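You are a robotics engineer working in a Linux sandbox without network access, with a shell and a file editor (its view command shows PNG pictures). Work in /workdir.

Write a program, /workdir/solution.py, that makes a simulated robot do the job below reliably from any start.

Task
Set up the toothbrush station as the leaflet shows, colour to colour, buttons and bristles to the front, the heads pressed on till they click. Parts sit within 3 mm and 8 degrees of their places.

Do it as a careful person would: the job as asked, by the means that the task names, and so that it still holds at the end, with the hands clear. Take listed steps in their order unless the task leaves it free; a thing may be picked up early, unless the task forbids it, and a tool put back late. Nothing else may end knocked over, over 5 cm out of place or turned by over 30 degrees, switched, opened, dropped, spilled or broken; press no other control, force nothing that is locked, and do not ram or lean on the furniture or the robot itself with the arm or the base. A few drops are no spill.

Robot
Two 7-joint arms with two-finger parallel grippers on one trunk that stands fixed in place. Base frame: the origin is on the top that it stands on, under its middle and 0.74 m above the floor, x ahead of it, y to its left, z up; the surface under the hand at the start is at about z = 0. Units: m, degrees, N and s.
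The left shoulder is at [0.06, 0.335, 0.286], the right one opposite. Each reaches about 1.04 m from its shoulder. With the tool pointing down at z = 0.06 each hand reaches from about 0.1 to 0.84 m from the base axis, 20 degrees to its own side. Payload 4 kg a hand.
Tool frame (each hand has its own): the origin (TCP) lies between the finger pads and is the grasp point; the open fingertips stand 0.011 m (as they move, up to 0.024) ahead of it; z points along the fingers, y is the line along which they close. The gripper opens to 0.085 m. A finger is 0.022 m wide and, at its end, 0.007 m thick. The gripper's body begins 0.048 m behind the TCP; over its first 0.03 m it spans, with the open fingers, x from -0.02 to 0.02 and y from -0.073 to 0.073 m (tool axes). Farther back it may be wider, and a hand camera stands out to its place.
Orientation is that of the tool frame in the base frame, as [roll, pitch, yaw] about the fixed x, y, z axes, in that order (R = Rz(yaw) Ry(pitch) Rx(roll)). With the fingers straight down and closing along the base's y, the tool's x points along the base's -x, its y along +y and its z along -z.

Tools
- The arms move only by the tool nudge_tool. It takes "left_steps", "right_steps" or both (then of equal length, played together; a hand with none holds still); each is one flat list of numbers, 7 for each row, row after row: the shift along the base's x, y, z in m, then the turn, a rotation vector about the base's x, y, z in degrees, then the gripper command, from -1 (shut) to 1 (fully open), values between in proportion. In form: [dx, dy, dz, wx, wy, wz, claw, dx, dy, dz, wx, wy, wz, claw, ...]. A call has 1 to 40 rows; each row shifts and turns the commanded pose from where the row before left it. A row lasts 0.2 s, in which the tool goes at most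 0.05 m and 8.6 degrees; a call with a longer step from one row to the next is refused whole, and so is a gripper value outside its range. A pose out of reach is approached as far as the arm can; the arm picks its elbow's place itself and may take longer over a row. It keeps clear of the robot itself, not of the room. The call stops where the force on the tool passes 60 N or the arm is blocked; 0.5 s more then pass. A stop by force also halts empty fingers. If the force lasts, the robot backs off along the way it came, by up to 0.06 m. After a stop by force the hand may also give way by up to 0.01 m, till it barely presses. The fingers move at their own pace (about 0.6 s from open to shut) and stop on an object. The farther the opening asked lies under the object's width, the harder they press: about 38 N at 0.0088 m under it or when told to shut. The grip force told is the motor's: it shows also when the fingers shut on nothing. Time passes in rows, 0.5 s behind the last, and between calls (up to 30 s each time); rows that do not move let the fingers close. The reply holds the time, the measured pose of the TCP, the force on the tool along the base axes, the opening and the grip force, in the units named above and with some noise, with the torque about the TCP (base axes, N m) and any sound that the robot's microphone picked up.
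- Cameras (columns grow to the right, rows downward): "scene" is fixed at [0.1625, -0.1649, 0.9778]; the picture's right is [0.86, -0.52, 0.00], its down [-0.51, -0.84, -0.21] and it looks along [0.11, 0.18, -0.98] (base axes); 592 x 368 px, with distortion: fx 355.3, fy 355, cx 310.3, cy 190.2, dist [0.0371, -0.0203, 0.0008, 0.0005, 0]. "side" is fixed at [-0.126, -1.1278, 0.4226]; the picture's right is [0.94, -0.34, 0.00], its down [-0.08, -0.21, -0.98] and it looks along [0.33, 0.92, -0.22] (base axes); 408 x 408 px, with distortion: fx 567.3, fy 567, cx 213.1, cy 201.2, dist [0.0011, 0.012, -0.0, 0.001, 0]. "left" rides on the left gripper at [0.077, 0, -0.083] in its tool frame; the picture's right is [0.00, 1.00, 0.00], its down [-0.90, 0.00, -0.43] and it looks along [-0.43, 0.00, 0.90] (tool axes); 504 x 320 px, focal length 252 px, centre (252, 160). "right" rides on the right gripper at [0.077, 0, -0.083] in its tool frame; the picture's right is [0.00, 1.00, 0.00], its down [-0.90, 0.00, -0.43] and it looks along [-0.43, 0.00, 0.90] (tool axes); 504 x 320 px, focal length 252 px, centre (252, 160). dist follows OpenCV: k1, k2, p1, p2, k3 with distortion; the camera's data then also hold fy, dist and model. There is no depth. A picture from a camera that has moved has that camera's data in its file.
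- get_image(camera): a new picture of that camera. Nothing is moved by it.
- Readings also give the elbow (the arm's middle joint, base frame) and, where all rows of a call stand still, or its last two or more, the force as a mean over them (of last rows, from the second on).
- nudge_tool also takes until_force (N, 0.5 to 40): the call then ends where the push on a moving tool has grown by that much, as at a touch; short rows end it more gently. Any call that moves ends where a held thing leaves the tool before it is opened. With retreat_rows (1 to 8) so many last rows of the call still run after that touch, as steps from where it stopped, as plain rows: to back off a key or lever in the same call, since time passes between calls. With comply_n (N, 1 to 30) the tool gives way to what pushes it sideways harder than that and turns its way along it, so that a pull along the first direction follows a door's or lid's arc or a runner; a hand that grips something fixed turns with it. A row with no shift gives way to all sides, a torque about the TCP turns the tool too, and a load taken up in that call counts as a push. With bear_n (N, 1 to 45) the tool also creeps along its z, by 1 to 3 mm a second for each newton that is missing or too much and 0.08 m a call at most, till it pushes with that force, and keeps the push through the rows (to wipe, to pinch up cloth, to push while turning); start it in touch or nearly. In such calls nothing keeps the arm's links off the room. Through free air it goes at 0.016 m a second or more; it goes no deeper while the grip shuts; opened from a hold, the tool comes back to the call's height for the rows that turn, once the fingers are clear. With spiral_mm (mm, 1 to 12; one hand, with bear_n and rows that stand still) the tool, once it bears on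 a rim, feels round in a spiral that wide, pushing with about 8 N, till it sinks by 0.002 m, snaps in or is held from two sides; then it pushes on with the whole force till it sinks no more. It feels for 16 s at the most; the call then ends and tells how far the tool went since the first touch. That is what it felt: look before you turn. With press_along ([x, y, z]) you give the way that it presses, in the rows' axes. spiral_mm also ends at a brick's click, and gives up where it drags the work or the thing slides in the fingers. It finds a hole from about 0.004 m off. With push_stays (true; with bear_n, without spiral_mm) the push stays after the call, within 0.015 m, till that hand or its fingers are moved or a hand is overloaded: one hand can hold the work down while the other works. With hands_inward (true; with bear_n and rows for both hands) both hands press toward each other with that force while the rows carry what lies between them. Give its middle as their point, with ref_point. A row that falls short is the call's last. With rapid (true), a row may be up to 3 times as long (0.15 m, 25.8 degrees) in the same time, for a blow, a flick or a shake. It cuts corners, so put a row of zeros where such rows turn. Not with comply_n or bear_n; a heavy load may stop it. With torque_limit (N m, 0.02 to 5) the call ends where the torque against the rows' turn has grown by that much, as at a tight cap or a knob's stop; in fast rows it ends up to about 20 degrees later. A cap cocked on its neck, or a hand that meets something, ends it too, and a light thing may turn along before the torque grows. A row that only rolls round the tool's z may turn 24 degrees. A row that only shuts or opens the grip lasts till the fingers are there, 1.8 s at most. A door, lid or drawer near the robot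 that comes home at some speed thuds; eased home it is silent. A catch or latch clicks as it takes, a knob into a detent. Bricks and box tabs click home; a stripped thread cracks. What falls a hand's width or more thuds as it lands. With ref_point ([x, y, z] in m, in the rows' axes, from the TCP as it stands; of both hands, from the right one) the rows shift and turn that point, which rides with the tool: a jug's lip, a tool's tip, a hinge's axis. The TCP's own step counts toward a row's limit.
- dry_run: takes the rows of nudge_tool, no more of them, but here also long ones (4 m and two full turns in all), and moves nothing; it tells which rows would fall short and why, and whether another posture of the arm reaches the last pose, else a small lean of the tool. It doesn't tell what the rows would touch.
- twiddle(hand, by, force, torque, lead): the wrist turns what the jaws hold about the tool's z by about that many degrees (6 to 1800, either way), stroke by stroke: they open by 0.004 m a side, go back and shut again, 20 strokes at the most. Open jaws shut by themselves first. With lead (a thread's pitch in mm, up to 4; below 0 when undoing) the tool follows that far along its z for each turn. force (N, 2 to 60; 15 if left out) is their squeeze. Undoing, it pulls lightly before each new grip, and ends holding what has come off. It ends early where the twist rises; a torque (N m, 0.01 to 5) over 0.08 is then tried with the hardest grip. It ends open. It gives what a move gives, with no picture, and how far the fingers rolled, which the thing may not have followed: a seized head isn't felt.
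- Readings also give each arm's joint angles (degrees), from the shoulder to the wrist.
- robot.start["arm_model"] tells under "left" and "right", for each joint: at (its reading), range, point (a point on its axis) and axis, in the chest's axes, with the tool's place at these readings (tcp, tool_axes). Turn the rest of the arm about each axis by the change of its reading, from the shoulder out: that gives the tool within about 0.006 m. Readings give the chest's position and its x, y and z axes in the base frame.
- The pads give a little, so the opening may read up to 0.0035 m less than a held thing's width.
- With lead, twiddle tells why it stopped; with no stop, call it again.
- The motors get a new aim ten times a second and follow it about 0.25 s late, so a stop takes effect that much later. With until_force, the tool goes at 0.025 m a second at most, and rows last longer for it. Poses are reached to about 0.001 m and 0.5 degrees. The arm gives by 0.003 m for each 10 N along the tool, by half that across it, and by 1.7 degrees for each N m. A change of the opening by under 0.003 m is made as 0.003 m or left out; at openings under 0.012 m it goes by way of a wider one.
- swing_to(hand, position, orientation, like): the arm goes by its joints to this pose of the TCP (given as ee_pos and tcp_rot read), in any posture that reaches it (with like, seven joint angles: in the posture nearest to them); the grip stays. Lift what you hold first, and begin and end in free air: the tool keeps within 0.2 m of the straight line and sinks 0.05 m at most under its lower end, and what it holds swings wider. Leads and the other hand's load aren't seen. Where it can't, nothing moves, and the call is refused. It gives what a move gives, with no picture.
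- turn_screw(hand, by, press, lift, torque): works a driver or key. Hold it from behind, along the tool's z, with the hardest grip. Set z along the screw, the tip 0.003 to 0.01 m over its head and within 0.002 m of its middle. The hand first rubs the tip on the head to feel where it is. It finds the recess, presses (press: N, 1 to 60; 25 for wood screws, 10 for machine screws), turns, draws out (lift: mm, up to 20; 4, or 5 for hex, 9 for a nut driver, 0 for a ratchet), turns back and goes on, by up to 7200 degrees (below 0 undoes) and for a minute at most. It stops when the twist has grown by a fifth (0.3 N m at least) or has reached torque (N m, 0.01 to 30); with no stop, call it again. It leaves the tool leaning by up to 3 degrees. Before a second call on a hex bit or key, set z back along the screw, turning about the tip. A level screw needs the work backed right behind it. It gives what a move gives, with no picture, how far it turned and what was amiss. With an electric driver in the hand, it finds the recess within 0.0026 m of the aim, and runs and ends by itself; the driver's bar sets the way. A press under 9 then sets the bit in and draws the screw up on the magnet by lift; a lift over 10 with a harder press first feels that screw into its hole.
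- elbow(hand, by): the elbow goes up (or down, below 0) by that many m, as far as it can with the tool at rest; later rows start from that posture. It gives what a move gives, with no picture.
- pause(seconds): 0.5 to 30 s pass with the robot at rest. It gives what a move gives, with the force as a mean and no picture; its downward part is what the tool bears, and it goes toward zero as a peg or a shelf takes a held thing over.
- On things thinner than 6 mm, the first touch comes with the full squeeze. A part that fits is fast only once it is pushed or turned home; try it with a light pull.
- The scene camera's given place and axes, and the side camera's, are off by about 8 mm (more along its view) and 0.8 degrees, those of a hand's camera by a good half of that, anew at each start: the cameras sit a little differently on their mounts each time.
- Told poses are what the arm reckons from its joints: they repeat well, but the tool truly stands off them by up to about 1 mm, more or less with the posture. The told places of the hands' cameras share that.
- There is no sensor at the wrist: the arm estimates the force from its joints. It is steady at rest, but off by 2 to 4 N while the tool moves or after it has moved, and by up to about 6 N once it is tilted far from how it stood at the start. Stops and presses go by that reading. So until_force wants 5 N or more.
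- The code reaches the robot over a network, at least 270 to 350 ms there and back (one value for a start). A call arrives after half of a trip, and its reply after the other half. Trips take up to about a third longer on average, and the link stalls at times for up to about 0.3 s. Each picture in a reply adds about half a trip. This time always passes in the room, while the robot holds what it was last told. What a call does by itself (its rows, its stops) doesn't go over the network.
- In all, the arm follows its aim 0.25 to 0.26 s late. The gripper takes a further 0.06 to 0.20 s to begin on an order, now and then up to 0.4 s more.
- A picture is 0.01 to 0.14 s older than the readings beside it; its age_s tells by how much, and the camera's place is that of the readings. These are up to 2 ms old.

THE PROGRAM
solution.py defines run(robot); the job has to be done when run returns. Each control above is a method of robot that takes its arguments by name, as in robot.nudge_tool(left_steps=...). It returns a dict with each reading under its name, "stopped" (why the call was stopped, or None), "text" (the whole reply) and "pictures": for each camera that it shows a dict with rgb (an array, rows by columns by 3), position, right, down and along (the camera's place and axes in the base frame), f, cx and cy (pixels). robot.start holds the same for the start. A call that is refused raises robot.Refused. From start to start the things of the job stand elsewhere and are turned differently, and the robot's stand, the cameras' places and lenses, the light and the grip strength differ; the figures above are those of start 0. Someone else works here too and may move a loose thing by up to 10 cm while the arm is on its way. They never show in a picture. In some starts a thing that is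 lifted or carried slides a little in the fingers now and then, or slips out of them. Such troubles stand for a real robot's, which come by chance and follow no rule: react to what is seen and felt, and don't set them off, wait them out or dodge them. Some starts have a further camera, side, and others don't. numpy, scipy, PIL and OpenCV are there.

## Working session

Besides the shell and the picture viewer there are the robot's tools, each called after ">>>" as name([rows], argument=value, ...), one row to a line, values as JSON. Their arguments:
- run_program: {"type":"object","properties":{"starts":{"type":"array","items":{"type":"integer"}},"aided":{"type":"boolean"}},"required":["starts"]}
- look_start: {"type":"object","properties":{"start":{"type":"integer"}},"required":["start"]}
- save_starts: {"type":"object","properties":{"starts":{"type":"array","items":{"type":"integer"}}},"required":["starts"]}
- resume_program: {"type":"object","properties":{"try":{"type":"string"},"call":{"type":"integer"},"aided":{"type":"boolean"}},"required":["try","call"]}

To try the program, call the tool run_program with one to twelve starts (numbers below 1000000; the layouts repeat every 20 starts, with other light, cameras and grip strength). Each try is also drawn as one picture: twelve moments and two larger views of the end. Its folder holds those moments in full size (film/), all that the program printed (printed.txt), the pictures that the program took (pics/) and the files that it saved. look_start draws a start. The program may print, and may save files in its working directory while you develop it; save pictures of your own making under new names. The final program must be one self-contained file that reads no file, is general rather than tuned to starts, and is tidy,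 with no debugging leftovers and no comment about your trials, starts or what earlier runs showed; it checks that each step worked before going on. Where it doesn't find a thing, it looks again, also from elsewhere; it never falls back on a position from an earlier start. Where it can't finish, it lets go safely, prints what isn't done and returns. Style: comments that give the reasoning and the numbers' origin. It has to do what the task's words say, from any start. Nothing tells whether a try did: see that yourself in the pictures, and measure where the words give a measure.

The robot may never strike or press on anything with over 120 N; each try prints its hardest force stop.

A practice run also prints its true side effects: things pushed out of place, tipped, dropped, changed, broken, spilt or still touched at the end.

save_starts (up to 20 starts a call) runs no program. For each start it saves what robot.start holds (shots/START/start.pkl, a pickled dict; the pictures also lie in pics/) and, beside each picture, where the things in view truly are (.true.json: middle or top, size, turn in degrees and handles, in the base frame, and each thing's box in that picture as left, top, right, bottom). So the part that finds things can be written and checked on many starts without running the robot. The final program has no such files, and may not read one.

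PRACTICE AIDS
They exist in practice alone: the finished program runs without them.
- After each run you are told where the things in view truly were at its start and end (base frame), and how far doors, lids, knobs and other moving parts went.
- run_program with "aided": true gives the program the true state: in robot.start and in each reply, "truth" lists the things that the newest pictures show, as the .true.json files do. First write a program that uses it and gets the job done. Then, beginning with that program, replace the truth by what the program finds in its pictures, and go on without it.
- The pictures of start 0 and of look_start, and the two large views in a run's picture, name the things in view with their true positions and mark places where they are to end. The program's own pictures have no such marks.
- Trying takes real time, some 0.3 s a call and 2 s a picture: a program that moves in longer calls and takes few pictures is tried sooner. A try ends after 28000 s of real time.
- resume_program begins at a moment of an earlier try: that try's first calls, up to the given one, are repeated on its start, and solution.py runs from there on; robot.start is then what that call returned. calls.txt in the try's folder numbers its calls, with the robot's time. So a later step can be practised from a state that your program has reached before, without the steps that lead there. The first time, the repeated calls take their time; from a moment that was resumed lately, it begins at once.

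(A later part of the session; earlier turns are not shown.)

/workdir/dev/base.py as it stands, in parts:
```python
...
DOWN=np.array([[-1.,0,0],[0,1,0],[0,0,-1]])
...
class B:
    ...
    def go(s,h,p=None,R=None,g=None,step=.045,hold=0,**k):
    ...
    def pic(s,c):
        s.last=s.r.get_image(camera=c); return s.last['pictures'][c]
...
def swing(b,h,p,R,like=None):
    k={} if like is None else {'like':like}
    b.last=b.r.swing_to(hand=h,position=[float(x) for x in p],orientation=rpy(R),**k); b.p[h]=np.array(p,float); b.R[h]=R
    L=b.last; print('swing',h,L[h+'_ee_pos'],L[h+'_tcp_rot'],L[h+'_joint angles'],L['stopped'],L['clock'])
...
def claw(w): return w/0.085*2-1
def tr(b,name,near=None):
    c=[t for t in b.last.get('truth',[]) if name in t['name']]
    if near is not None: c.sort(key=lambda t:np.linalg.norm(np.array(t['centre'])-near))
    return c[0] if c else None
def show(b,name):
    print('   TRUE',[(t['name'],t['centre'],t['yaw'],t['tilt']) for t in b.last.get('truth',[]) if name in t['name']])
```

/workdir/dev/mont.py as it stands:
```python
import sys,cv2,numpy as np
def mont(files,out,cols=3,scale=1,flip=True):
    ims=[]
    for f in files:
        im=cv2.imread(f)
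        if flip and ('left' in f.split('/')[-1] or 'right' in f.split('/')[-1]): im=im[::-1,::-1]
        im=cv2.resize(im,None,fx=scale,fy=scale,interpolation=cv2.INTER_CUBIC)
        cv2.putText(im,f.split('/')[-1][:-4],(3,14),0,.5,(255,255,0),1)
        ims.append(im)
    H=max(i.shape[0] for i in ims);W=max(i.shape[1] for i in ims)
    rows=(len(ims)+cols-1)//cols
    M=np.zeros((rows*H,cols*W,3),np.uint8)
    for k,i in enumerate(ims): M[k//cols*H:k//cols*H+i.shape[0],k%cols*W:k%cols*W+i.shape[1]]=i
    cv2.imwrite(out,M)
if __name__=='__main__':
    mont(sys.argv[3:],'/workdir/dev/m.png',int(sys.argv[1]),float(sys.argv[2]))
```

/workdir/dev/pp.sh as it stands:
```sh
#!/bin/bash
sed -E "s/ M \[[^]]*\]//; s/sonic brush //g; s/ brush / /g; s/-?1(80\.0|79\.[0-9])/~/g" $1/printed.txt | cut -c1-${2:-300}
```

```bash
cd /workdir; dev/pp.sh runs/006_start1 200 | head -42; python3 dev/mont.py 3 1 $(ls runs/006_start1/pics/*left.png | tail -n +2 | head -3)
```

```text
swing left [0.3302, 0.2293, 0.3] [~, -0.1, ~] [5.2, -1.0, -14.8, 108.9, 0.0, 72.1, 160.2] None 7.5
right -> [ 0.33 -0.3   0.3 ] got [0.3297, -0.3, 0.3001] [~, 0.1, ~] F [0.3, 0.4, 0.5] op 0.0851 0.0 t 9.9 
left -> [0.42  0.255 0.2  ] got [0.4194, 0.255, 0.1994] [~, -0.1, ~] F [1.5, -1.9, 1.2] op 0.0451 0.0 t 11.7 
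left -> [0.42  0.255 0.135] got [0.4199, 0.2553, 0.1341] [~, -0.1, ~] F [-0.1, 0.0, 1.1] op 0.0451 0.0 t 12.9 
left -> [0.42  0.255 0.135] got [0.4198, 0.2552, 0.1345] [~, 0.0, ~] F [0.2, 0.1, 1.6] op 0.0268 43.0 t 14.8 
left -> [0.42  0.255 0.175] got [0.4197, 0.2547, 0.1751] [~, 0.1, ~] F [1.5, -1.5, -1.7] op 0.0268 42.7 t 15.8 
   TRUE [('pink handle', [0.42, 0.255, 0.124], -90.0, 0)]
left -> [0.35  0.255 0.175] got [0.3497, 0.2548, 0.1749] [~, 0.2, ~] F [2.1, -2.0, -1.4] op 0.0268 42.6 t 17.1 
left -> [ 0.35  -0.006  0.175] got [0.3504, -0.0054, 0.175] [~, 0.0, ~] F [0.1, -0.7, -0.9] op 0.0268 42.8 t 19.8 
left -> [ 0.35  -0.006  0.164] got [0.3499, -0.0064, 0.1639] [~, 0.0, ~] F [0.6, -0.2, -1.7] op 0.0268 42.5 t 22.0 
   TRUE [('pink handle', [0.35, -0.007, 0.113], -90.0, 0)]
left -> [ 0.35  -0.006  0.13 ] got [0.3501, -0.0061, 0.1426] [~, -0.1, ~] F [-1.7, -0.5, 2.5] op 0.0268 43.0 t 24.6 ["stopped in row 1 (left hand): the force on the tool changed by as much as was aske
   TRUE [('pink handle', [0.35, -0.006, 0.092], -90.0, 0)]
left -> [ 0.3501 -0.0061  0.1426] got [0.3501, -0.0061, 0.1425] [~, -0.1, ~] F [-1.3, -0.9, 2.0] op 0.0361 0.1 t 26.1 
left -> [ 0.35  -0.006  0.22 ] got [0.3498, -0.0059, 0.2203] [~, 0.0, ~] F [0.4, -0.8, -0.8] op 0.0361 0.0 t 27.3 
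   TRUE [('pink handle', [0.35, -0.006, 0.092], -90.0, 0)]
left -> [0.42 0.32 0.2 ] got [0.4199, 0.3205, 0.1999] [~, 0.0, ~] F [0.7, -1.0, -1.1] op 0.0451 0.0 t 30.5 
left -> [0.42  0.32  0.135] got [0.4208, 0.3203, 0.135] [~, 0.0, ~] F [0.3, -1.3, 2.0] op 0.0451 0.1 t 32.4 
left -> [0.42  0.32  0.135] got [0.4207, 0.3203, 0.1349] [~, -0.1, ~] F [0.5, -1.1, 2.0] op 0.0268 42.7 t 33.9 
left -> [0.42  0.32  0.175] got [0.4203, 0.3207, 0.1761] [~, 0.0, ~] F [0.5, -0.1, -1.0] op 0.0273 0.0 t 34.9 
   TRUE [('orange handle', [0.421, 0.315, 0.092], -91.0, 4)]
left -> [0.35  0.32  0.175] got [0.3557, 0.3219, 0.175] [~, 1.0, ~] F [11.3, 1.3, 0.9] op 0.0053 40.7 t 36.1 
left -> [0.35  0.046 0.175] got [0.3502, 0.0559, 0.1733] [178.3, -0.4, ~] F [-2.2, 13.7, -1.5] op 0.0059 41.4 t 38.3 
left -> [0.35  0.046 0.164] got [0.3502, 0.0504, 0.1722] [~, 0.0, ~] F [-3.6, 8.2, 16.5] op 0.0059 41.8 t 39.8 
   TRUE [('orange handle', [0.364, 0.075, 0.086], -87.0, 23)]
left -> [0.35  0.046 0.13 ] got [0.35, 0.0479, 0.172] [~, 0.0, ~] F [-0.8, 2.7, 2.0] op 0.0064 41.3 t 41.6 ["stopped in row 1 (left hand): the force on the tool changed by as much as was asked; the co
   TRUE [('orange handle', [0.364, 0.074, 0.086], -87.0, 25)]
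left -> [0.35   0.0479 0.172 ] got [0.3508, 0.047, 0.1716] [~, 0.1, ~] F [-1.3, -0.2, 0.7] op 0.0361 0.1 t 43.0 
left -> [0.35  0.046 0.22 ] got [0.3503, 0.0452, 0.2195] [~, 0.2, ~] F [0.4, -1.0, 0.1] op 0.0361 0.1 t 44.2 
   TRUE [('orange handle', [0.364, 0.074, 0.086], -87.0, 25)]
left -> [ 0.384 -0.031  0.2  ] got [0.3841, -0.0324, 0.1992] [~, -0.1, ~] F [-0.8, 1.3, -0.8] op 0.0449 0.1 t 45.4 
left -> [ 0.384 -0.031  0.135] got [0.3849, -0.032, 0.1346] [~, 0.1, ~] F [0.2, -0.5, -0.6] op 0.0449 0.0 t 46.7 
left -> [ 0.384 -0.031  0.135] got [0.3845, -0.0317, 0.1346] [~, 0.1, ~] F [0.0, -0.7, -0.1] op 0.0273 42.7 t 48.4 
left -> [ 0.384 -0.031  0.175] got [0.3846, -0.0319, 0.1746] [~, 0.1, ~] F [0.7, -0.9, -1.0] op 0.0273 42.8 t 49.4 
   TRUE [('blue handle', [0.385, -0.032, 0.124], -89.0, 0)]
left -> [ 0.35  -0.031  0.175] got [0.3501, -0.0321, 0.1746] [~, 0.1, ~] F [0.4, -0.7, -0.8] op 0.0273 43.3 t 50.6 
left -> [0.35  0.098 0.175] got [0.349, 0.0959, 0.1749] [~, -0.1, ~] F [-0.6, -4.4, -1.0] op 0.0273 42.7 t 52.0 
left -> [0.35  0.098 0.164] got [0.3501, 0.0973, 0.1636] [~, 0.1, ~] F [-1.1, -0.5, -1.0] op 0.0273 42.4 t 53.4 
   TRUE [('blue handle', [0.35, 0.097, 0.113], -89.0, 1)]
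left -> [0.35  0.098 0.13 ] got [0.3507, 0.0964, 0.1586] [~, 0.1, ~] F [1.2, -1.0, -1.2] op 0.0273 43.0 t 55.4 ["stopped in row 1 (left hand): the force on the tool changed by as much as was asked; th
   TRUE [('blue handle', [0.35, 0.096, 0.108], -89.0, 1)]
left -> [0.3507 0.0964 0.1586] got [0.3507, 0.0965, 0.1589] [~, 0.1, ~] F [0.9, -1.6, -0.4] op 0.0361 0.1 t 56.7 
```

View /workdir/dev/m.png

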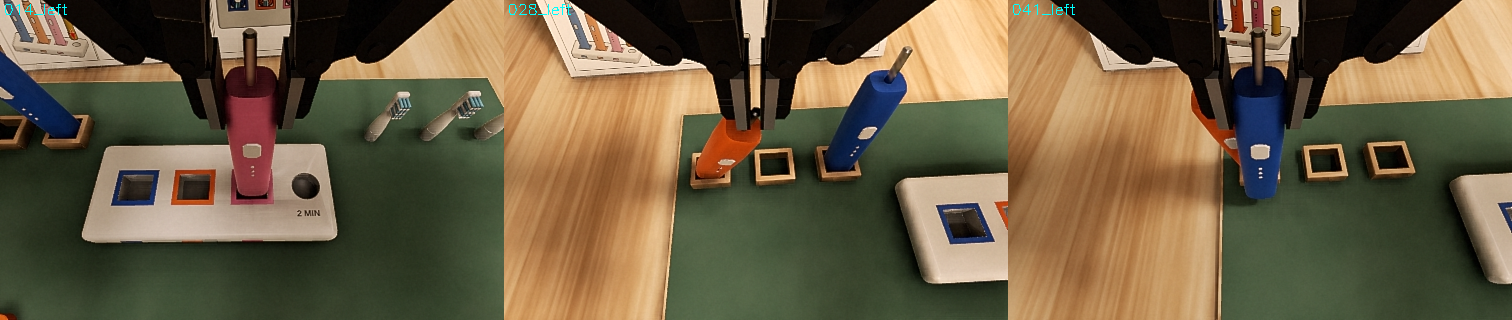

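```bash
cd /workdir; cat > dev/e5.py <<'E'
def run(robot):
    b=B(robot); b.pic('scene')
    S=np.array(tr(b,'station')['centre']); S[2]=0
    sock={'blue':S+[0,.068,0],'orange':S+[0,.016,0],'pink':S+[0,-.036,0]}
    swing(b,'left',[.33,S[1]+.2,.3],DOWN,[0,10,-30,100,10,70,150])
    b.go('right',[.33,-.3,.3],DOWN)
    Z=lambda p,z: np.array([p[0],p[1],z])
    prev={}
    def watch(h,name,near=None):
        t=tr(b,name,near if near is not None else b.p[h]); 
        if t: print('   HAND',name,np.round((np.array(t['centre'])-b.last[h+'_ee_pos'])*1e3,1),t['yaw'],t['tilt'],'op',b.last[h+'_opening'],b.last[h+'_finger_force'])
    def held(h,w): return abs(b.last[h+'_opening']-w)<.003 and b.last[h+'_finger_force']>10
    def pick(h,name,w,op,dz,lift,hi,near=None,dx=0):
        for k in range(3):
            t=tr(b,name,near)
            if t is None or t['tilt'] not in range(0,7) and t['tilt']<175: print('SKIP',name,t); return False
            p=np.array(t['centre'])+[dx,0,0]
            b.go(h,Z(b.p[h],hi)); b.go(h,Z(p,hi),g=claw(op)); b.go(h,Z(p,p[2]+dz+.06))
            q=np.array(tr(b,name,p)['centre'])+[dx,0,0]
            if np.linalg.norm(q-p)>.003: print('MOVED',name,p,q,tr(b,name,p)); continue
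            b.go(h,Z(p,p[2]+dz)); b.go(h,g=-1); watch(h,name); b.go(h,Z(p,lift),hold=2); watch(h,name)
            if held(h,w): return True
            print('SLIP at lift',name); b.go(h,g=claw(op),hold=4); show(b,name)
        return False
    def carry(h,name,w,ps):
        for p in ps:
            b.go(h,p,hold=2); watch(h,name)
            if not held(h,w): print('SLIP in carry',name); b.go(h,g=claw(.04),hold=4); show(b,name); return False
        return True
    done=[]
    for c in('pink','orange','blue'):
        n=c+' brush h'
        if not pick('left',n,.0268,.045,.051,.175,.23): continue
        if not carry('left',n,.0268,[[S[0],b.p['left'][1],.175],Z(sock[c],.175),Z(sock[c],.164)]): continue
        b.go('left',Z(sock[c],.13),until_force=8); show(b,n); b.go('left',g=claw(.036)); b.go('left',Z(sock[c],.22)); show(b,n)
        if abs(tr(b,n)['centre'][2]-.092)<.002: done.append(c)
    d2=[]
    for c in done:
        n=c+' brush r'
        if not pick('left',n,.018,.035,.021,.21,.22): continue
        s=np.array(tr(b,c+' brush h')['centre'])
        if not carry('left',n,.018,[Z(s,.21),Z(s,.2)]): continue
        b.pic('left')
        b.go('left',Z(s,.155),until_force=8); show(b,n); b.go('left',g=claw(.03)); b.go('left',Z(s,.22)); show(b,n)
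        if abs(tr(b,n)['centre'][2]-.15)<.008: d2.append(c)
    b.pic('left');b.go('left',[.3,.3,.3]); b.pic('scene')
    for k,c in enumerate(d2[::-1]):
        p=S+[.062,-.165-.06*k,0.044]; n='head'
        if not pick('right',n,.011,.03,.011,.24,.26,p,.003): continue
        s=np.array(tr(b,c+' brush h')['centre'])
        if not carry('right',n,.011,[Z(s,.24),Z(s,.218)]): continue
        b.pic('right')
        b.go('right',Z(s,.18),until_force=8); show(b,'head'); 
        b.go('right',Z(s,.18),until_force=15); show(b,'head'); 
        b.go('right',Z(s,.18),until_force=20); show(b,'head'); 
        b.go('right',g=claw(.022)); b.go('right',Z(s,.26)); show(b,'head');  b.pic('right'); b.go('right',Z(p,.26))
    b.pic('side')
E
cat dev/base.py dev/e5.py > solution.py; echo "print('x'*0)" >/dev/null
```

```text
(no output)
```

>>> run_program(starts=[12], aided=true)

```text
start 12: the program ran to its end; ended at 182 s after 119 calls; force stops 0; side effects: none; picture: runs/007_start12/film.png
truly, at the start (base frame, m): blue brush handle middle [0.42, 0.14, 0.084], turned -90.0 degrees; blue brush ring middle [0.235, 0.161, 0.014], turned -130.0 degrees; orange brush handle middle [0.42, 0.27, 0.084], turned -90.0 degrees; orange brush ring middle [0.284, 0.159, 0.014], turned -61.0 degrees; pink brush handle middle [0.42, 0.205, 0.084], turned -90.0 degrees; pink brush ring middle [0.235, 0.021, 0.014], turned -19.0 degrees; sand timer middle [0.241, -0.139, 0.047], turned -7.0 degrees; sonic brush head middle [0.412, -0.185, 0.044], turned -90.0 degrees; sonic brush head middle [0.412, -0.245, 0.044], turned -90.0 degrees; sonic brush head middle [0.412, -0.305, 0.044], turned -90.0 degrees; toothbrush leaflet middle [0.631, -0.116, 0.133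], turned -89.0 degrees; toothbrush station middle [0.35, -0.02, 0.021], turned -90.0 degrees; green work board middle [0.36, -0.02, 0.012], turned -90.0 degrees
truly, at the end (base frame, m): blue brush handle middle [0.349, 0.047, 0.092], turned -90.0 degrees; blue brush ring middle [0.35, 0.048, 0.148], turned -129.0 degrees; orange brush handle middle [0.35, -0.004, 0.092], turned -89.0 degrees; orange brush ring middle [0.35, -0.004, 0.147], turned -63.0 degrees; pink brush handle middle [0.35, -0.056, 0.092], turned -90.0 degrees; pink brush ring middle [0.351, -0.056, 0.148], turned -20.0 degrees; sand timer middle [0.241, -0.139, 0.047], turned -7.0 degrees; sonic brush head middle [0.346, 0.047, 0.192], turned -90.0 degrees; sonic brush head middle [0.347, -0.005, 0.187], turned -87.0 degrees; sonic brush head middle [0.374, -0.185, 0.015], turned -43.0 degrees; toothbrush station middle [0.35, -0.02, 0.021], turned -90.0 degrees; green work board middle [0.36, -0.02, 0.012], turned -90.0 degrees; toothbrush leaflet middle [0.631, -0.116, 0.133], turned -89.0 degrees
row's line, as far along as the tool got"]
   TRUE [('sonic brush head', [0.346, 0.047, 0.192], -90.0, 2), ('sonic brush head', [0.348, -0.004, 0.19], -88.0, 1), ('sonic brush head', [0.412, -0.305, 0.044], -90.0, 0)]
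right -> [ 0.3503 -0.0039  0.2008] got [0.3495, -0.0043, 0.2026] [180.0, 0.0, 179.9] F [-1.0, -1.2, 0.5] M [0.16, -0.19, -0.04] op 0.0218 0.0 t 164.1 
right -> [ 0.35  -0.004  0.26 ] got [0.3492, -0.0043, 0.2619] [180.0, 0.0, 179.9] F [-1.1, 0.1, 0.1] M [-0.05, -0.27, -0.01] op 0.0218 0.1 t 165.5 
   TRUE [('sonic brush head', [0.346, 0.047, 0.192], -90.0, 2), ('sonic brush head', [0.347, -0.005, 0.187], -87.0, 0), ('sonic brush head', [0.412, -0.305, 0.044], -90.0, 0)]
right -> [ 0.412 -0.245  0.26 ] got [0.4108, -0.2464, 0.2613] [179.9, 0.0, 179.8] F [-1.4, 0.7, 1.0] M [-0.11, -0.26, 0.02] op 0.0218 0.1 t 168.2 
right -> [ 0.412 -0.245  0.26 ] got [0.4107, -0.2459, 0.2611] [180.0, -0.1, 179.9] F [-1.4, 0.7, 1.1] M [-0.11, -0.25, 0.01] op 0.0218 0.1 t 169.2 
right -> [ 0.415 -0.305  0.26 ] got [0.4132, -0.3063, 0.261] [180.0, 0.0, 179.8] F [-0.9, 0.7, 0.2] M [0.0, -0.18, -0.02] op 0.03 0.0 t 170.6 
right -> [ 0.415 -0.305  0.115] got [0.4139, -0.3063, 0.116] [180.0, -0.1, 179.9] F [-1.7, -0.2, 0.8] M [0.01, -0.37, 0.07] op 0.03 0.1 t 172.3 
right -> [ 0.415 -0.305  0.055] got [0.4131, -0.3058, 0.0553] [-180.0, -0.2, 179.9] F [0.3, -0.1, 0.3] M [-0.02, 0.01, 0.01] op 0.03 0.1 t 173.5 
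right -> [ 0.415 -0.305  0.055] got [0.4136, -0.306, 0.0558] [-180.0, -0.1, 179.9] F [1.0, 0.2, 0.2] M [0.04, 0.06, -0.02] op 0.0125 42.3 t 175.0 
   HAND head [ -1.6   0.  -11.8] -90.0 1 op 0.0125 42.3
right -> [ 0.415 -0.305  0.24 ] got [0.414, -0.3061, 0.2416] [-180.0, -0.1, 179.9] F [-0.4, 0.0, -0.1] M [0.0, -0.06, -0.14] op 0.0125 41.9 t 177.2 
   HAND head [ -2.    0.1 -11.6] -90.0 1 op 0.0125 41.9
right -> [ 0.35  -0.056  0.24 ] got [0.3513, -0.0677, 0.2403] [-179.6, -0.1, 179.8] F [-0.7, -0.8, 0.9] M [0.11, -0.2, 0.02] op 0.0 32.1 t 179.1 ['heard: thud', 'stopped in row 6 (right hand): the held thing left the tool; the commanded pose is now the measured one']
   HAND head [ -4.3  62.7 -53.3] -87.0 0 op 0.0 32.1
SLIP in carry head
right -> [ 0.3513 -0.0677  0.2403] got [0.3517, -0.0677, 0.2403] [-179.7, -0.1, 179.9] F [-0.9, -0.7, 1.1] M [0.02, -0.31, -0.06] op 0.0402 0.1 t 181.4 
   TRUE [('sonic brush head', [0.346, 0.047, 0.192], -90.0, 2), ('sonic brush head', [0.347, -0.005, 0.187], -87.0, 0), ('sonic brush head', [0.374, -0.185, 0.015], -43.0, 91)]
```

```bash
cd /workdir; cat > dev/pp.sh <<'E'
#!/bin/bash
sed -E "s/ M \[[^]]*\]//; s/sonic brush //g; s/ brush / /g; s/ \[-?1(80\.0|79\.[0-9]), -?0\.[0-9], -?1(80\.0|79\.[0-9])\]//g; s/the force on the tool changed by as much as was asked[^\"]*/FORCE/; s/\(left hand\)|\(right hand\)//;s/, \('head', \[0.412[^)]*\)//g" $1/printed.txt | cut -c1-${2:-300}
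E
dev/pp.sh runs/007_start12 250 | grep -E "HAND|TRUE|SLIP|MOVED|stopped|heard" | awk '!(/HAND/ && $0==p){print} {p=$0}' | head -80;  python3 dev/mont.py 3 1.2 $(ls runs/007_start12/pics/*.png | tail -n +6 | grep -v scene | head -9)
```

```text
   HAND pink h [  0.1   0.2 -51.2] -90.0 0 op 0.0269 41.8
   HAND pink h [  0.3   0.5 -51.1] -90.0 0 op 0.0269 42.1
   HAND pink h [ -0.4  -0.3 -50.8] -90.0 0 op 0.0269 41.5
   HAND pink h [  0.    0.4 -50.6] -90.0 0 op 0.0269 41.9
   HAND pink h [  0.2   0.6 -51.4] -90.0 0 op 0.0269 41.3
left -> [ 0.35  -0.056  0.13 ] got [0.3505, -0.0562, 0.1432] F [-0.2, -1.2, 0.3] op 0.0269 42.2 t 22.1 ["stopped in row 1 : FORCE"]
   TRUE [('pink handle', [0.351, -0.056, 0.092], -90.0, 0)]
   TRUE [('pink handle', [0.351, -0.056, 0.092], -90.0, 0)]
   HAND orange h [ -0.1  -0.3 -51. ] -90.0 0 op 0.0269 41.7
   HAND orange h [ -0.1  -0.2 -50.5] -90.0 0 op 0.0269 42.5
   HAND orange h [  0.2  -0.1 -51. ] -90.0 0 op 0.0269 42.1
   HAND orange h [  0.6   0.2 -50.9] -90.0 1 op 0.0269 41.2
   HAND orange h [  0.2  -0.4 -51. ] -90.0 1 op 0.0269 41.5
left -> [ 0.35  -0.004  0.13 ] got [0.3498, -0.0036, 0.143] F [-0.6, -0.3, 0.4] op 0.0269 41.5 t 41.5 ["stopped in row 1 : FORCE"]
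   TRUE [('orange handle', [0.35, -0.004, 0.092], -90.0, 0)]
   TRUE [('orange handle', [0.35, -0.004, 0.092], -90.0, 0)]
   HAND blue h [  0.5   0.1 -50.8] -90.0 0 op 0.0269 42.2
   HAND blue h [  0.1   0.4 -51.3] -90.0 0 op 0.0269 42.0
   HAND blue h [  0.2   0.3 -50.7] -90.0 0 op 0.0269 42.0
   HAND blue h [  0.3  -0.3 -51. ] -90.0 0 op 0.0269 41.8
   HAND blue h [  0.3  -0.5 -50.9] -90.0 0 op 0.0269 41.5
left -> [0.35  0.048 0.13 ] got [0.35, 0.0482, 0.1428] F [-0.6, -0.5, 0.9] op 0.0269 41.6 t 59.4 ["stopped in row 1 : FORCE"]
   TRUE [('blue handle', [0.35, 0.048, 0.092], -90.0, 0)]
   TRUE [('blue handle', [0.35, 0.048, 0.092], -90.0, 0)]
   HAND pink r [ -0.2   0.6 -20.6] -19.0 1 op 0.0179 41.8
   HAND pink r [  0.   -0.2 -20.7] -19.0 1 op 0.0179 41.8
   HAND pink r [  0.   -0.3 -21.5] -19.0 0 op 0.0179 41.7
   HAND pink r [  0.1  -0.3 -20.9] -19.0 1 op 0.0179 41.8
left -> [ 0.351 -0.056  0.155] got [0.3512, -0.0563, 0.1688] F [0.1, -0.5, 1.7] op 0.0179 41.4 t 77.2 ["stopped in row 2 : FORCE"]
   TRUE [('pink ring', [0.351, -0.056, 0.148], -20.0, 1)]
   TRUE [('pink ring', [0.351, -0.056, 0.148], -20.0, 0)]
   HAND orange r [  0.6  -0.3 -21. ] -62.0 1 op 0.0179 42.3
   HAND orange r [  0.4  -0.1 -21.3] -62.0 1 op 0.0179 41.9
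   HAND orange r [  0.8  -0.1 -21.4] -62.0 1 op 0.0179 41.9
   HAND orange r [  0.7  -0.3 -21.2] -62.0 1 op 0.0179 41.7
left -> [ 0.35  -0.004  0.155] got [0.3495, -0.0041, 0.1689] F [-1.7, 0.2, 2.5] op 0.0179 41.8 t 95.4 ["stopped in row 2 : FORCE"]
   TRUE [('orange ring', [0.35, -0.004, 0.148], -64.0, 1)]
   TRUE [('orange ring', [0.351, -0.004, 0.148], -64.0, 0)]
   HAND blue r [  0.4  -0.3 -21.5] -130.0 0 op 0.0187 41.7
   HAND blue r [  0.3  -0.1 -22.6] -130.0 0 op 0.0187 42.1
   HAND blue r [  0.8   0.  -21.8] -130.0 0 op 0.0187 41.8
   HAND blue r [ -0.1   0.3 -22.7] -130.0 0 op 0.0187 41.7
left -> [0.35  0.048 0.155] got [0.3503, 0.0486, 0.1695] F [-1.1, 0.0, 0.8] op 0.0187 41.6 t 113.5 ["stopped in row 2 : FORCE"]
   TRUE [('blue ring', [0.351, 0.049, 0.148], -130.0, 0)]
   TRUE [('blue ring', [0.351, 0.049, 0.148], -130.0, 0)]
   HAND head [ -3.1   0.4 -11.7] -90.0 0 op 0.0125 41.8
   HAND head [ -3.2  -0.1 -11.5] -90.0 1 op 0.0125 41.7
   HAND head [ -3.5   0.4 -12.3] -90.0 1 op 0.0125 41.9
   HAND head [ -3.3  -0.3 -11.9] -90.0 1 op 0.0125 41.5
right -> [0.35  0.048 0.18 ] got [0.3504, 0.0479, 0.2083] F [-0.7, 0.0, -1.1] op 0.0125 42.0 t 136.1 ["stopped in row 1 : FORCE"]
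   TRUE [('head', [0.347, 0.048, 0.197], -90.0, 1)]
right -> [0.35  0.048 0.18 ] got [0.351, 0.0479, 0.2045] F [-1.2, 0.6, -0.4] op 0.0125 41.7 t 137.8 ["stopped in row 1 : FORCE"]
   TRUE [('head', [0.348, 0.048, 0.193], -90.0, 1)]
right -> [0.35  0.048 0.18 ] got [0.3509, 0.0484, 0.2036] F [0.0, 0.6, 0.1] op 0.0125 41.6 t 139.4 ["stopped in row 1 : FORCE"]
   TRUE [('head', [0.348, 0.048, 0.192], -90.0, 1)]
   TRUE [('head', [0.346, 0.047, 0.192], -90.0, 2)]
   HAND head [ -1.8   0.  -11. ] -88.0 1 op 0.0129 41.8
   HAND head [ -1.9   0.4 -10.8] -88.0 1 op 0.0129 41.6
   HAND head [ -2.4  -0.4 -10.9] -88.0 1 op 0.0129 41.6
   HAND head [ -1.7  -0.4 -10.3] -88.0 1 op 0.0129 41.9
right -> [ 0.35  -0.004  0.18 ] got [0.3492, -0.0042, 0.2038] F [0.6, -0.4, 0.5] op 0.0129 41.9 t 159.7 ["stopped in row 1 : FORCE"]
   TRUE [('head', [0.346, 0.047, 0.192], -90.0, 2), ('head', [0.347, -0.004, 0.193], -88.0, 1)]
right -> [ 0.35  -0.004  0.18 ] got [0.3501, -0.0034, 0.2022] F [0.2, -0.3, -0.4] op 0.0129 41.6 t 161.2 ["stopped in row 1 : FORCE"]
   TRUE [('head', [0.346, 0.047, 0.192], -90.0, 2), ('head', [0.348, -0.004, 0.191], -88.0, 1)]
right -> [ 0.35  -0.004  0.18 ] got [0.3503, -0.0039, 0.2008] F [-0.7, -1.0, -0.6] op 0.0129 42.1 t 162.9 ['heard: snap', "stopped in row 1 : FORCE"]
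   TRUE [('head', [0.346, 0.047, 0.192], -90.0, 2), ('head', [0.348, -0.004, 0.19], -88.0, 1)]
   TRUE [('head', [0.346, 0.047, 0.192], -90.0, 2), ('head', [0.347, -0.005, 0.187], -87.0, 0)]
   HAND head [ -1.6   0.  -11.8] -90.0 1 op 0.0125 42.3
   HAND head [ -2.    0.1 -11.6] -90.0 1 op 0.0125 41.9
right -> [ 0.35  -0.056  0.24 ] got [0.3513, -0.0677, 0.2403] F [-0.7, -0.8, 0.9] op 0.0 32.1 t 179.1 ['heard: thud', 'stopped in row 6 : the held thing left the tool; the commanded pose is now the measured one']
   HAND head [ -4.3  62.7 -53.3] -87.0 0 op 0.0 32.1
SLIP in carry head
   TRUE [('head', [0.346, 0.047, 0.192], -90.0, 2), ('head', [0.347, -0.005, 0.187], -87.0, 0), ('head', [0.374, -0.185, 0.015], -43.0, 91)]
```

View /workdir/dev/m.png

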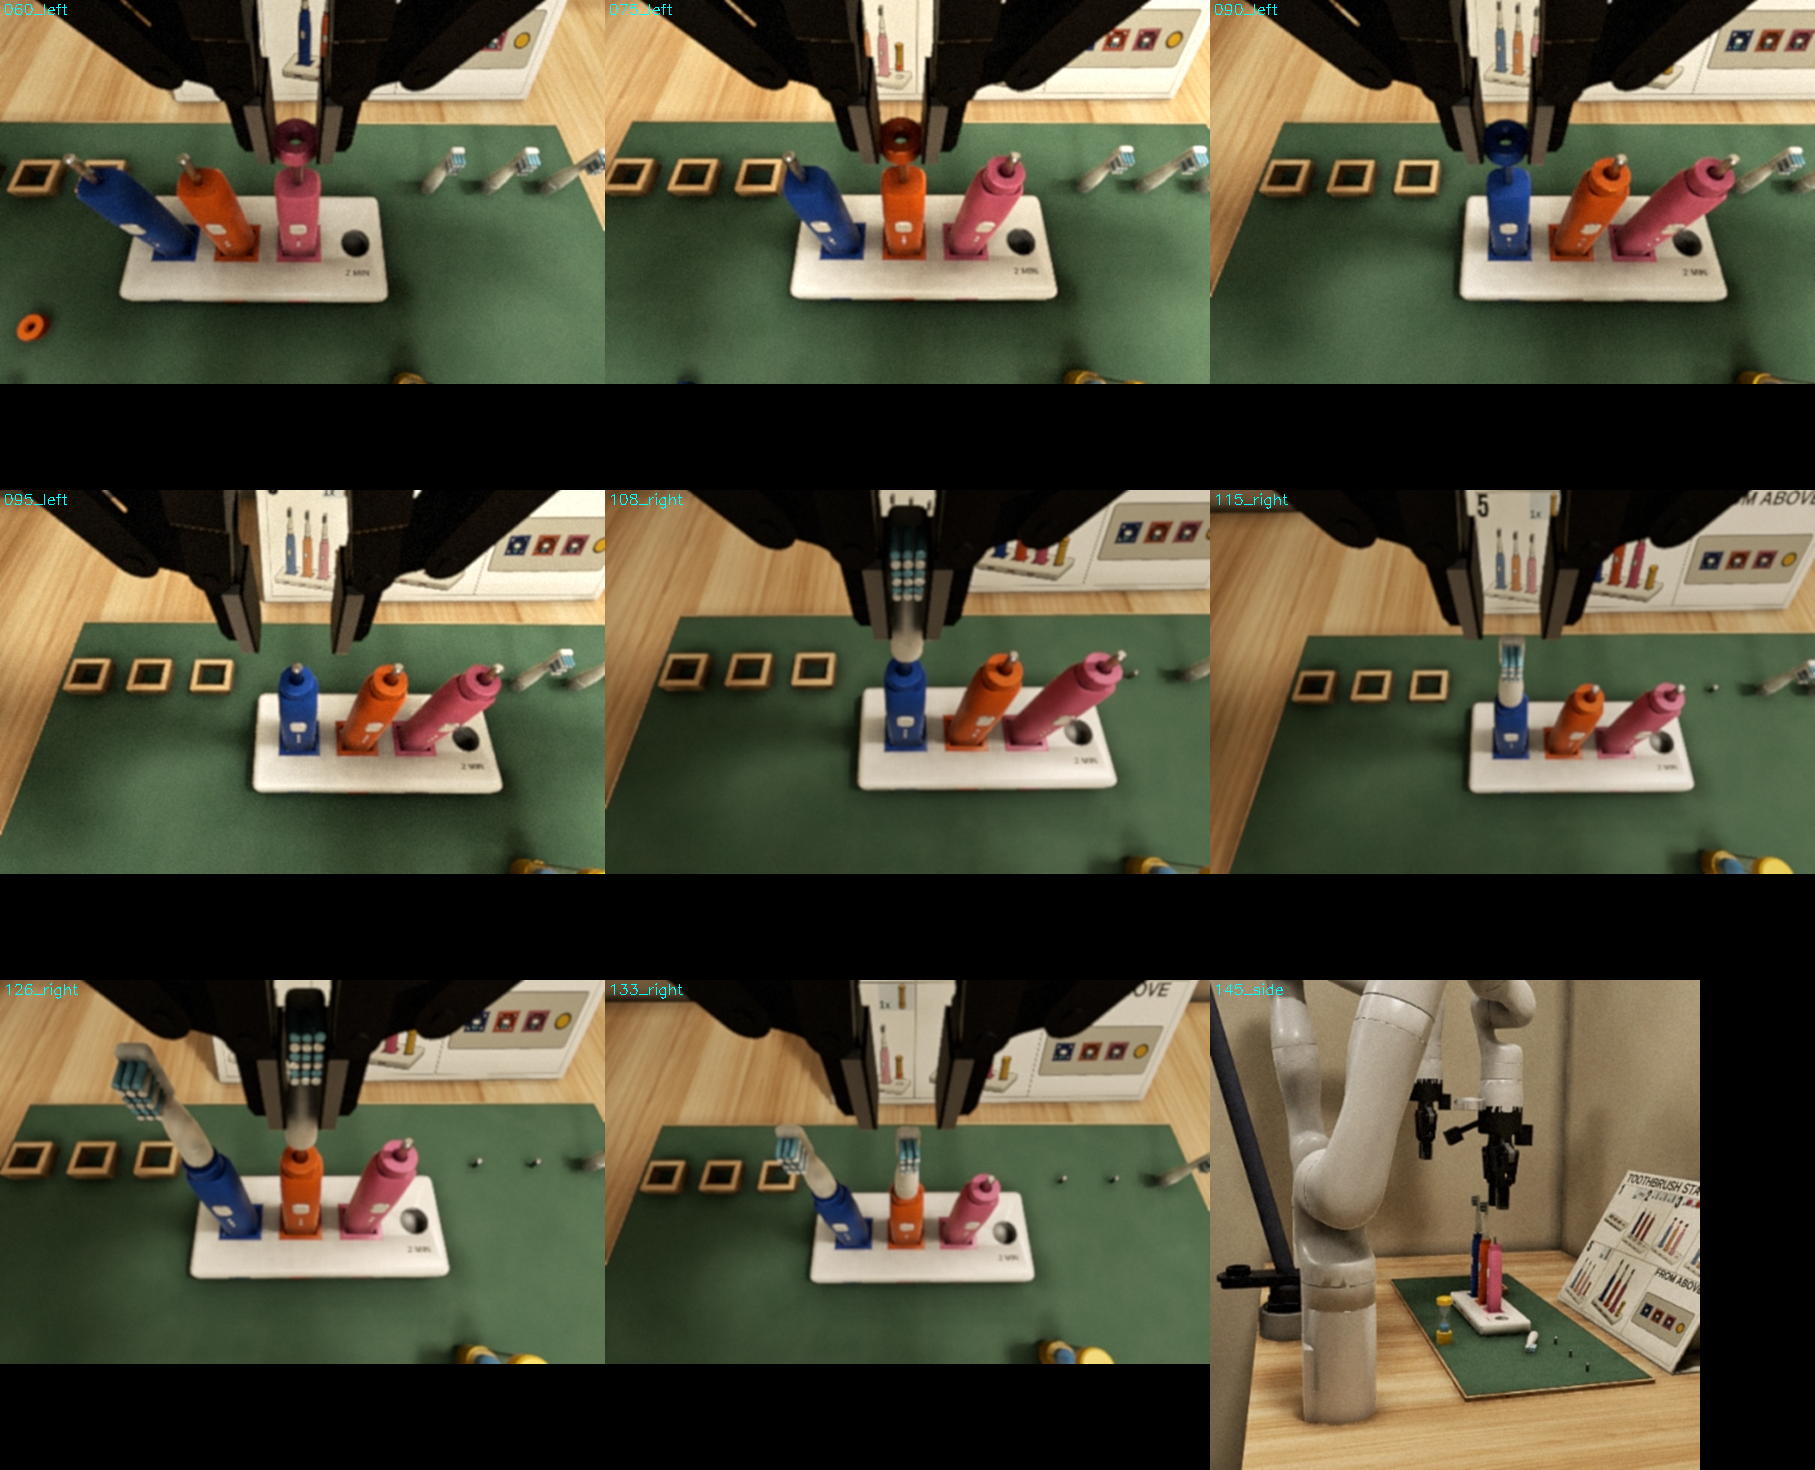

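```bash
cd /workdir; cat >> dev/base.py <<'E'
_f=open('log.txt','w')
def print(*a):
    _f.write(' '.join(str(x) for x in a)+'\n'); _f.flush()
E
python3 - <<'E'
s=open('/workdir/dev/e5.py').read()
s=s.replace("""        b.go('right',Z(s,.18),until_force=15); show(b,'head'); 
        b.go('right',Z(s,.18),until_force=20); show(b,'head'); 
""","""        for F in (15,22,30,40):
            L=b.go('right',Z(s,.18),until_force=F); watch('right','head')
            if 'snap' in L['text']: print('SNAP',F); break
""").replace("        b.pic('right')\n","").replace("        b.pic('left')\n","").replace("b.pic('left');b.go","b.go").replace("  b.pic('right'); b.go('right',Z(p,.26))"," b.go('right',Z(p,.26))").replace("    b.pic('side')\n","").replace("; b.pic('scene')\n    for k,c","\n    for k,c")
open('/workdir/dev/e5.py','w').write(s)
E
cat dev/base.py dev/e5.py > solution.py
```

```text
(no output)
```

>>> run_program(starts=[4,9,13,15,16,32], aided=true)

```text
start 4: the program ran to its end; ended at 176 s after 103 calls; force stops 0; side effects: none; picture: runs/008_start4/film.png
truly, at the start (base frame, m): blue brush handle middle [0.37, 0.19, 0.084], turned -90.0 degrees; blue brush ring middle [0.216, 0.118, 0.014], turned -51.0 degrees; orange brush handle middle [0.37, 0.32, 0.084], turned -90.0 degrees; orange brush ring middle [0.234, 0.169, 0.014], turned -56.0 degrees; pink brush handle middle [0.37, 0.255, 0.084], turned -90.0 degrees; pink brush ring middle [0.165, 0.42, 0.005], turned -39.0 degrees; sand timer middle [0.202, -0.042, 0.047], turned 152.0 degrees; sonic brush head middle [0.362, -0.135, 0.044], turned -90.0 degrees; sonic brush head middle [0.362, -0.195, 0.044], turned -90.0 degrees; sonic brush head middle [0.362, -0.255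, 0.044], turned -90.0 degrees; toothbrush leaflet middle [0.566, 0.02, 0.133], turned -89.0 degrees; toothbrush station middle [0.3, 0.03, 0.021], turned -90.0 degrees; green work board middle [0.31, 0.03, 0.012], turned -90.0 degrees
truly, at the end (base frame, m): blue brush handle middle [0.3, 0.098, 0.092], turned -90.0 degrees; blue brush ring middle [0.216, 0.118, 0.014], turned -51.0 degrees; orange brush handle middle [0.3, 0.046, 0.092], turned -90.0 degrees; orange brush ring middle [0.234, 0.169, 0.014], turned -56.0 degrees; pink brush handle middle [0.3, -0.006, 0.092], turned -90.0 degrees; pink brush ring middle [0.165, 0.42, 0.005], turned -39.0 degrees; sand timer middle [0.202, -0.042, 0.047], turned 152.0 degrees; sonic brush head middle [0.362, -0.135, 0.044], turned -90.0 degrees; sonic brush head middle [0.362, -0.195, 0.044], turned -90.0 degrees; sonic brush head middle [0.362, -0.255, 0.044], turned -90.0 degrees; toothbrush station middle [0.3, 0.03, 0.021], turned -90.0 degrees; green work board middle [0.31, 0.03, 0.012], turned -90.0 degrees; toothbrush leaflet middle [0.566, 0.02, 0.133], turned -89.0 degrees

start 9: the program ran to its end; ended at 192 s after 114 calls; force stops 0; side effects: none; picture: runs/008_start9/film.png
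truly, at the start (base frame, m): blue brush handle middle [0.42, 0.09, 0.084], turned -90.0 degrees; blue brush ring middle [0.231, 0.098, 0.014], turned -64.0 degrees; orange brush handle middle [0.42, 0.22, 0.084], turned -90.0 degrees; orange brush ring middle [0.228, -0.067, 0.014], turned -21.0 degrees; pink brush handle middle [0.42, 0.155, 0.084], turned -90.0 degrees; pink brush ring middle [0.198, 0.201, 0.005], turned -159.0 degrees; sand timer middle [0.273, -0.011, 0.047], turned 67.0 degrees; sonic brush head middle [0.412, -0.235, 0.044], turned -90.0 degrees; sonic brush head middle [0.412, -0.295, 0.044], turned -90.0 degrees; sonic brush head middle [0.412, -0.355, 0.044], turned -90.0 degrees; toothbrush station middle [0.35, -0.07, 0.021], turned -90.0 degrees; green work board middle [0.36, -0.07, 0.012], turned -90.0 degrees; toothbrush leaflet middle [0.627, -0.151, 0.133], turned -94.0 degrees
truly, at the end (base frame, m): blue brush handle middle [0.35, -0.003, 0.092], turned -90.0 degrees; blue brush ring middle [0.349, -0.002, 0.147], turned -66.0 degrees; orange brush handle middle [0.35, -0.054, 0.092], turned -90.0 degrees; orange brush ring middle [0.35, -0.053, 0.147], turned -24.0 degrees; pink brush handle middle [0.35, -0.106, 0.092], turned -90.0 degrees; pink brush ring middle [0.198, 0.201, 0.005], turned -159.0 degrees; sand timer middle [0.273, -0.011, 0.047], turned 67.0 degrees; sonic brush head middle [0.347, -0.003, 0.187], turned -90.0 degrees; sonic brush head middle [0.347, -0.055, 0.187], turned -90.0 degrees; sonic brush head middle [0.412, -0.355, 0.044], turned -90.0 degrees; toothbrush leaflet middle [0.627, -0.151, 0.133], turned -94.0 degrees; toothbrush station middle [0.35, -0.07, 0.021], turned -90.0 degrees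; green work board middle [0.36, -0.07, 0.012], turned -90.0 degrees

start 13: the program ran to its end; ended at 193 s after 118 calls; force stops 0; side effects: none; picture: runs/008_start13/film.png
truly, at the start (base frame, m): blue brush handle middle [0.42, 0.09, 0.084], turned -90.0 degrees; blue brush ring middle [0.263, 0.071, 0.014], turned -68.0 degrees; orange brush handle middle [0.42, 0.22, 0.084], turned -90.0 degrees; orange brush ring middle [0.23, 0.013, 0.014], turned 49.0 degrees; pink brush handle middle [0.42, 0.155, 0.084], turned -90.0 degrees; pink brush ring middle [0.296, 0.226, 0.014], turned -125.0 degrees; sand timer middle [0.257, -0.105, 0.047], turned 148.0 degrees; sonic brush head middle [0.412, -0.235, 0.044], turned -90.0 degrees; sonic brush head middle [0.412, -0.295, 0.044], turned -90.0 degrees; sonic brush head middle [0.412, -0.355, 0.044], turned -90.0 degrees; toothbrush leaflet middle [0.645, -0.096, 0.133], turned -91.0 degrees; toothbrush station middle [0.35, -0.07, 0.021], turned -90.0 degrees; green work board middle [0.36, -0.07, 0.012], turned -90.0 degrees
truly, at the end (base frame, m): blue brush handle middle [0.35, -0.002, 0.092], turned -90.0 degrees; blue brush ring middle [0.35, -0.001, 0.147], turned -67.0 degrees; orange brush handle middle [0.35, -0.054, 0.092], turned -90.0 degrees; orange brush ring middle [0.351, -0.053, 0.147], turned 82.0 degrees; pink brush handle middle [0.35, -0.106, 0.092], turned -90.0 degrees; pink brush ring middle [0.349, -0.106, 0.147], turned -125.0 degrees; sand timer middle [0.257, -0.105, 0.047], turned 148.0 degrees; sonic brush head middle [0.347, -0.002, 0.187], turned -90.0 degrees; sonic brush head middle [0.347, -0.054, 0.187], turned -90.0 degrees;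 sonic brush head middle [0.347, -0.106, 0.187], turned -90.0 degrees; toothbrush station middle [0.35, -0.07, 0.021], turned -90.0 degrees; toothbrush leaflet middle [0.645, -0.096, 0.133], turned -91.0 degrees; green work board middle [0.36, -0.07, 0.012], turned -90.0 degrees

start 15: the program ran to its end; ended at 166 s after 103 calls; force stops 0; side effects: none; picture: runs/008_start15/film.png
truly, at the start (base frame, m): blue brush handle middle [0.42, 0.14, 0.084], turned -90.0 degrees; blue brush ring middle [0.216, 0.347, 0.005], turned 117.0 degrees; orange brush handle middle [0.42, 0.27, 0.084], turned -90.0 degrees; orange brush ring middle [0.236, 0.237, 0.014], turned -105.0 degrees; pink brush handle middle [0.42, 0.205, 0.084], turned -90.0 degrees; pink brush ring middle [0.221, 0.277, 0.014], turned 43.0 degrees; sand timer middle [0.248, 0.004, 0.047], turned -44.0 degrees; sonic brush head middle [0.412, -0.185, 0.044], turned -90.0 degrees; sonic brush head middle [0.412, -0.245, 0.044], turned -90.0 degrees; sonic brush head middle [0.412, -0.305, 0.044], turned -90.0 degrees; toothbrush leaflet middle [0.626, 0.019, 0.133], turned -87.0 degrees; toothbrush station middle [0.35, -0.02, 0.021], turned -90.0 degrees; green work board middle [0.36, -0.02, 0.012], turned -90.0 degrees
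truly, at the end (base frame, m): blue brush handle middle [0.35, 0.048, 0.092], turned -90.0 degrees; blue brush ring middle [0.216, 0.347, 0.005], turned 117.0 degrees; orange brush handle middle [0.35, -0.004, 0.092], turned -90.0 degrees; orange brush ring middle [0.236, 0.237, 0.014], turned -105.0 degrees; pink brush handle middle [0.351, -0.055, 0.092], turned -90.0 degrees; pink brush ring middle [0.221, 0.277, 0.014], turned 43.0 degrees; sand timer middle [0.248, 0.004, 0.047], turned -44.0 degrees; sonic brush head middle [0.412, -0.185, 0.044], turned -90.0 degrees; sonic brush head middle [0.412, -0.245, 0.044], turned -90.0 degrees; sonic brush head middle [0.412, -0.305, 0.044], turned -90.0 degrees; toothbrush station middle [0.35, -0.02, 0.021], turned -90.0 degrees; green work board middle [0.36, -0.02, 0.012], turned -90.0 degrees

start 16: the program ran to its end; ended at 176 s after 103 calls; force stops 0; side effects: none; picture: runs/008_start16/film.png
truly, at the start (base frame, m): blue brush handle middle [0.42, 0.24, 0.084], turned -90.0 degrees; blue brush ring middle [0.277, 0.305, 0.014], turned -19.0 degrees; orange brush handle middle [0.42, 0.37, 0.084], turned -90.0 degrees; orange brush ring middle [0.252, 0.39, 0.014], turned -74.0 degrees; pink brush handle middle [0.42, 0.305, 0.084], turned -90.0 degrees; pink brush ring middle [0.235, 0.225, 0.014], turned 76.0 degrees; sand timer middle [0.223, -0.083, 0.047], turned 45.0 degrees; sonic brush head middle [0.412, -0.085, 0.044], turned -90.0 degrees; sonic brush head middle [0.412, -0.145, 0.044], turned -90.0 degrees; sonic brush head middle [0.412, -0.205, 0.044], turned -90.0 degrees; toothbrush station middle [0.35, 0.08, 0.021], turned -90.0 degrees; green work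 board middle [0.36, 0.08, 0.012], turned -90.0 degrees; toothbrush leaflet middle [0.616, 0.055, 0.133], turned -90.0 degrees
truly, at the end (base frame, m): blue brush handle middle [0.35, 0.148, 0.092], turned -90.0 degrees; blue brush ring middle [0.277, 0.305, 0.014], turned -19.0 degrees; orange brush handle middle [0.35, 0.096, 0.092], turned -90.0 degrees; orange brush ring middle [0.252, 0.39, 0.014], turned -74.0 degrees; pink brush handle middle [0.35, 0.044, 0.092], turned -90.0 degrees; pink brush ring middle [0.235, 0.225, 0.014], turned 76.0 degrees; sand timer middle [0.223, -0.083, 0.047], turned 45.0 degrees; sonic brush head middle [0.412, -0.085, 0.044], turned -90.0 degrees; sonic brush head middle [0.412, -0.145, 0.044], turned -90.0 degrees; sonic brush head middle [0.412, -0.205, 0.044], turned -90.0 degrees; toothbrush station middle [0.35, 0.08, 0.021], turned -90.0 degrees; green work board middle [0.36, 0.08, 0.012], turned -90.0 degrees

start 32: the program ran to its end; ended at 191 s after 115 calls; force stops 0; side effects: none; picture: runs/008_start32/film.png
truly, at the start (base frame, m): blue brush handle middle [0.42, 0.14, 0.084], turned -90.0 degrees; blue brush ring middle [0.235, 0.161, 0.014], turned -130.0 degrees; orange brush handle middle [0.42, 0.27, 0.084], turned -90.0 degrees; orange brush ring middle [0.284, 0.159, 0.014], turned -61.0 degrees; pink brush handle middle [0.42, 0.205, 0.084], turned -90.0 degrees; pink brush ring middle [0.235, 0.021, 0.014], turned -19.0 degrees; sand timer middle [0.241, -0.139, 0.047], turned -7.0 degrees; sonic brush head middle [0.412, -0.185, 0.044], turned -90.0 degrees; sonic brush head middle [0.412, -0.245, 0.044], turned -90.0 degrees; sonic brush head middle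 [0.412, -0.305, 0.044], turned -90.0 degrees; toothbrush leaflet middle [0.631, -0.116, 0.133], turned -89.0 degrees; toothbrush station middle [0.35, -0.02, 0.021], turned -90.0 degrees; green work board middle [0.36, -0.02, 0.012], turned -90.0 degrees
truly, at the end (base frame, m): blue brush handle middle [0.35, 0.048, 0.092], turned -90.0 degrees; blue brush ring middle [0.35, 0.048, 0.148], turned -129.0 degrees; orange brush handle middle [0.349, -0.005, 0.092], turned -90.0 degrees; orange brush ring middle [0.35, -0.004, 0.148], turned -62.0 degrees; pink brush handle middle [0.35, -0.056, 0.092], turned -90.0 degrees; pink brush ring middle [0.35, -0.055, 0.147], turned -21.0 degrees; sand timer middle [0.241, -0.139, 0.047], turned -7.0 degrees; sonic brush head middle [0.347, 0.047, 0.187], turned -90.0 degrees; sonic brush head middle [0.346, -0.005, 0.187], turned -89.0 degrees; sonic brush head middle [0.347, -0.056, 0.187], turned -95.0 degrees; toothbrush leaflet middle [0.631, -0.116, 0.133], turned -89.0 degrees; toothbrush station middle [0.35, -0.02, 0.021], turned -90.0 degrees; green work board middle [0.36, -0.02, 0.012], turned -90.0 degrees
```

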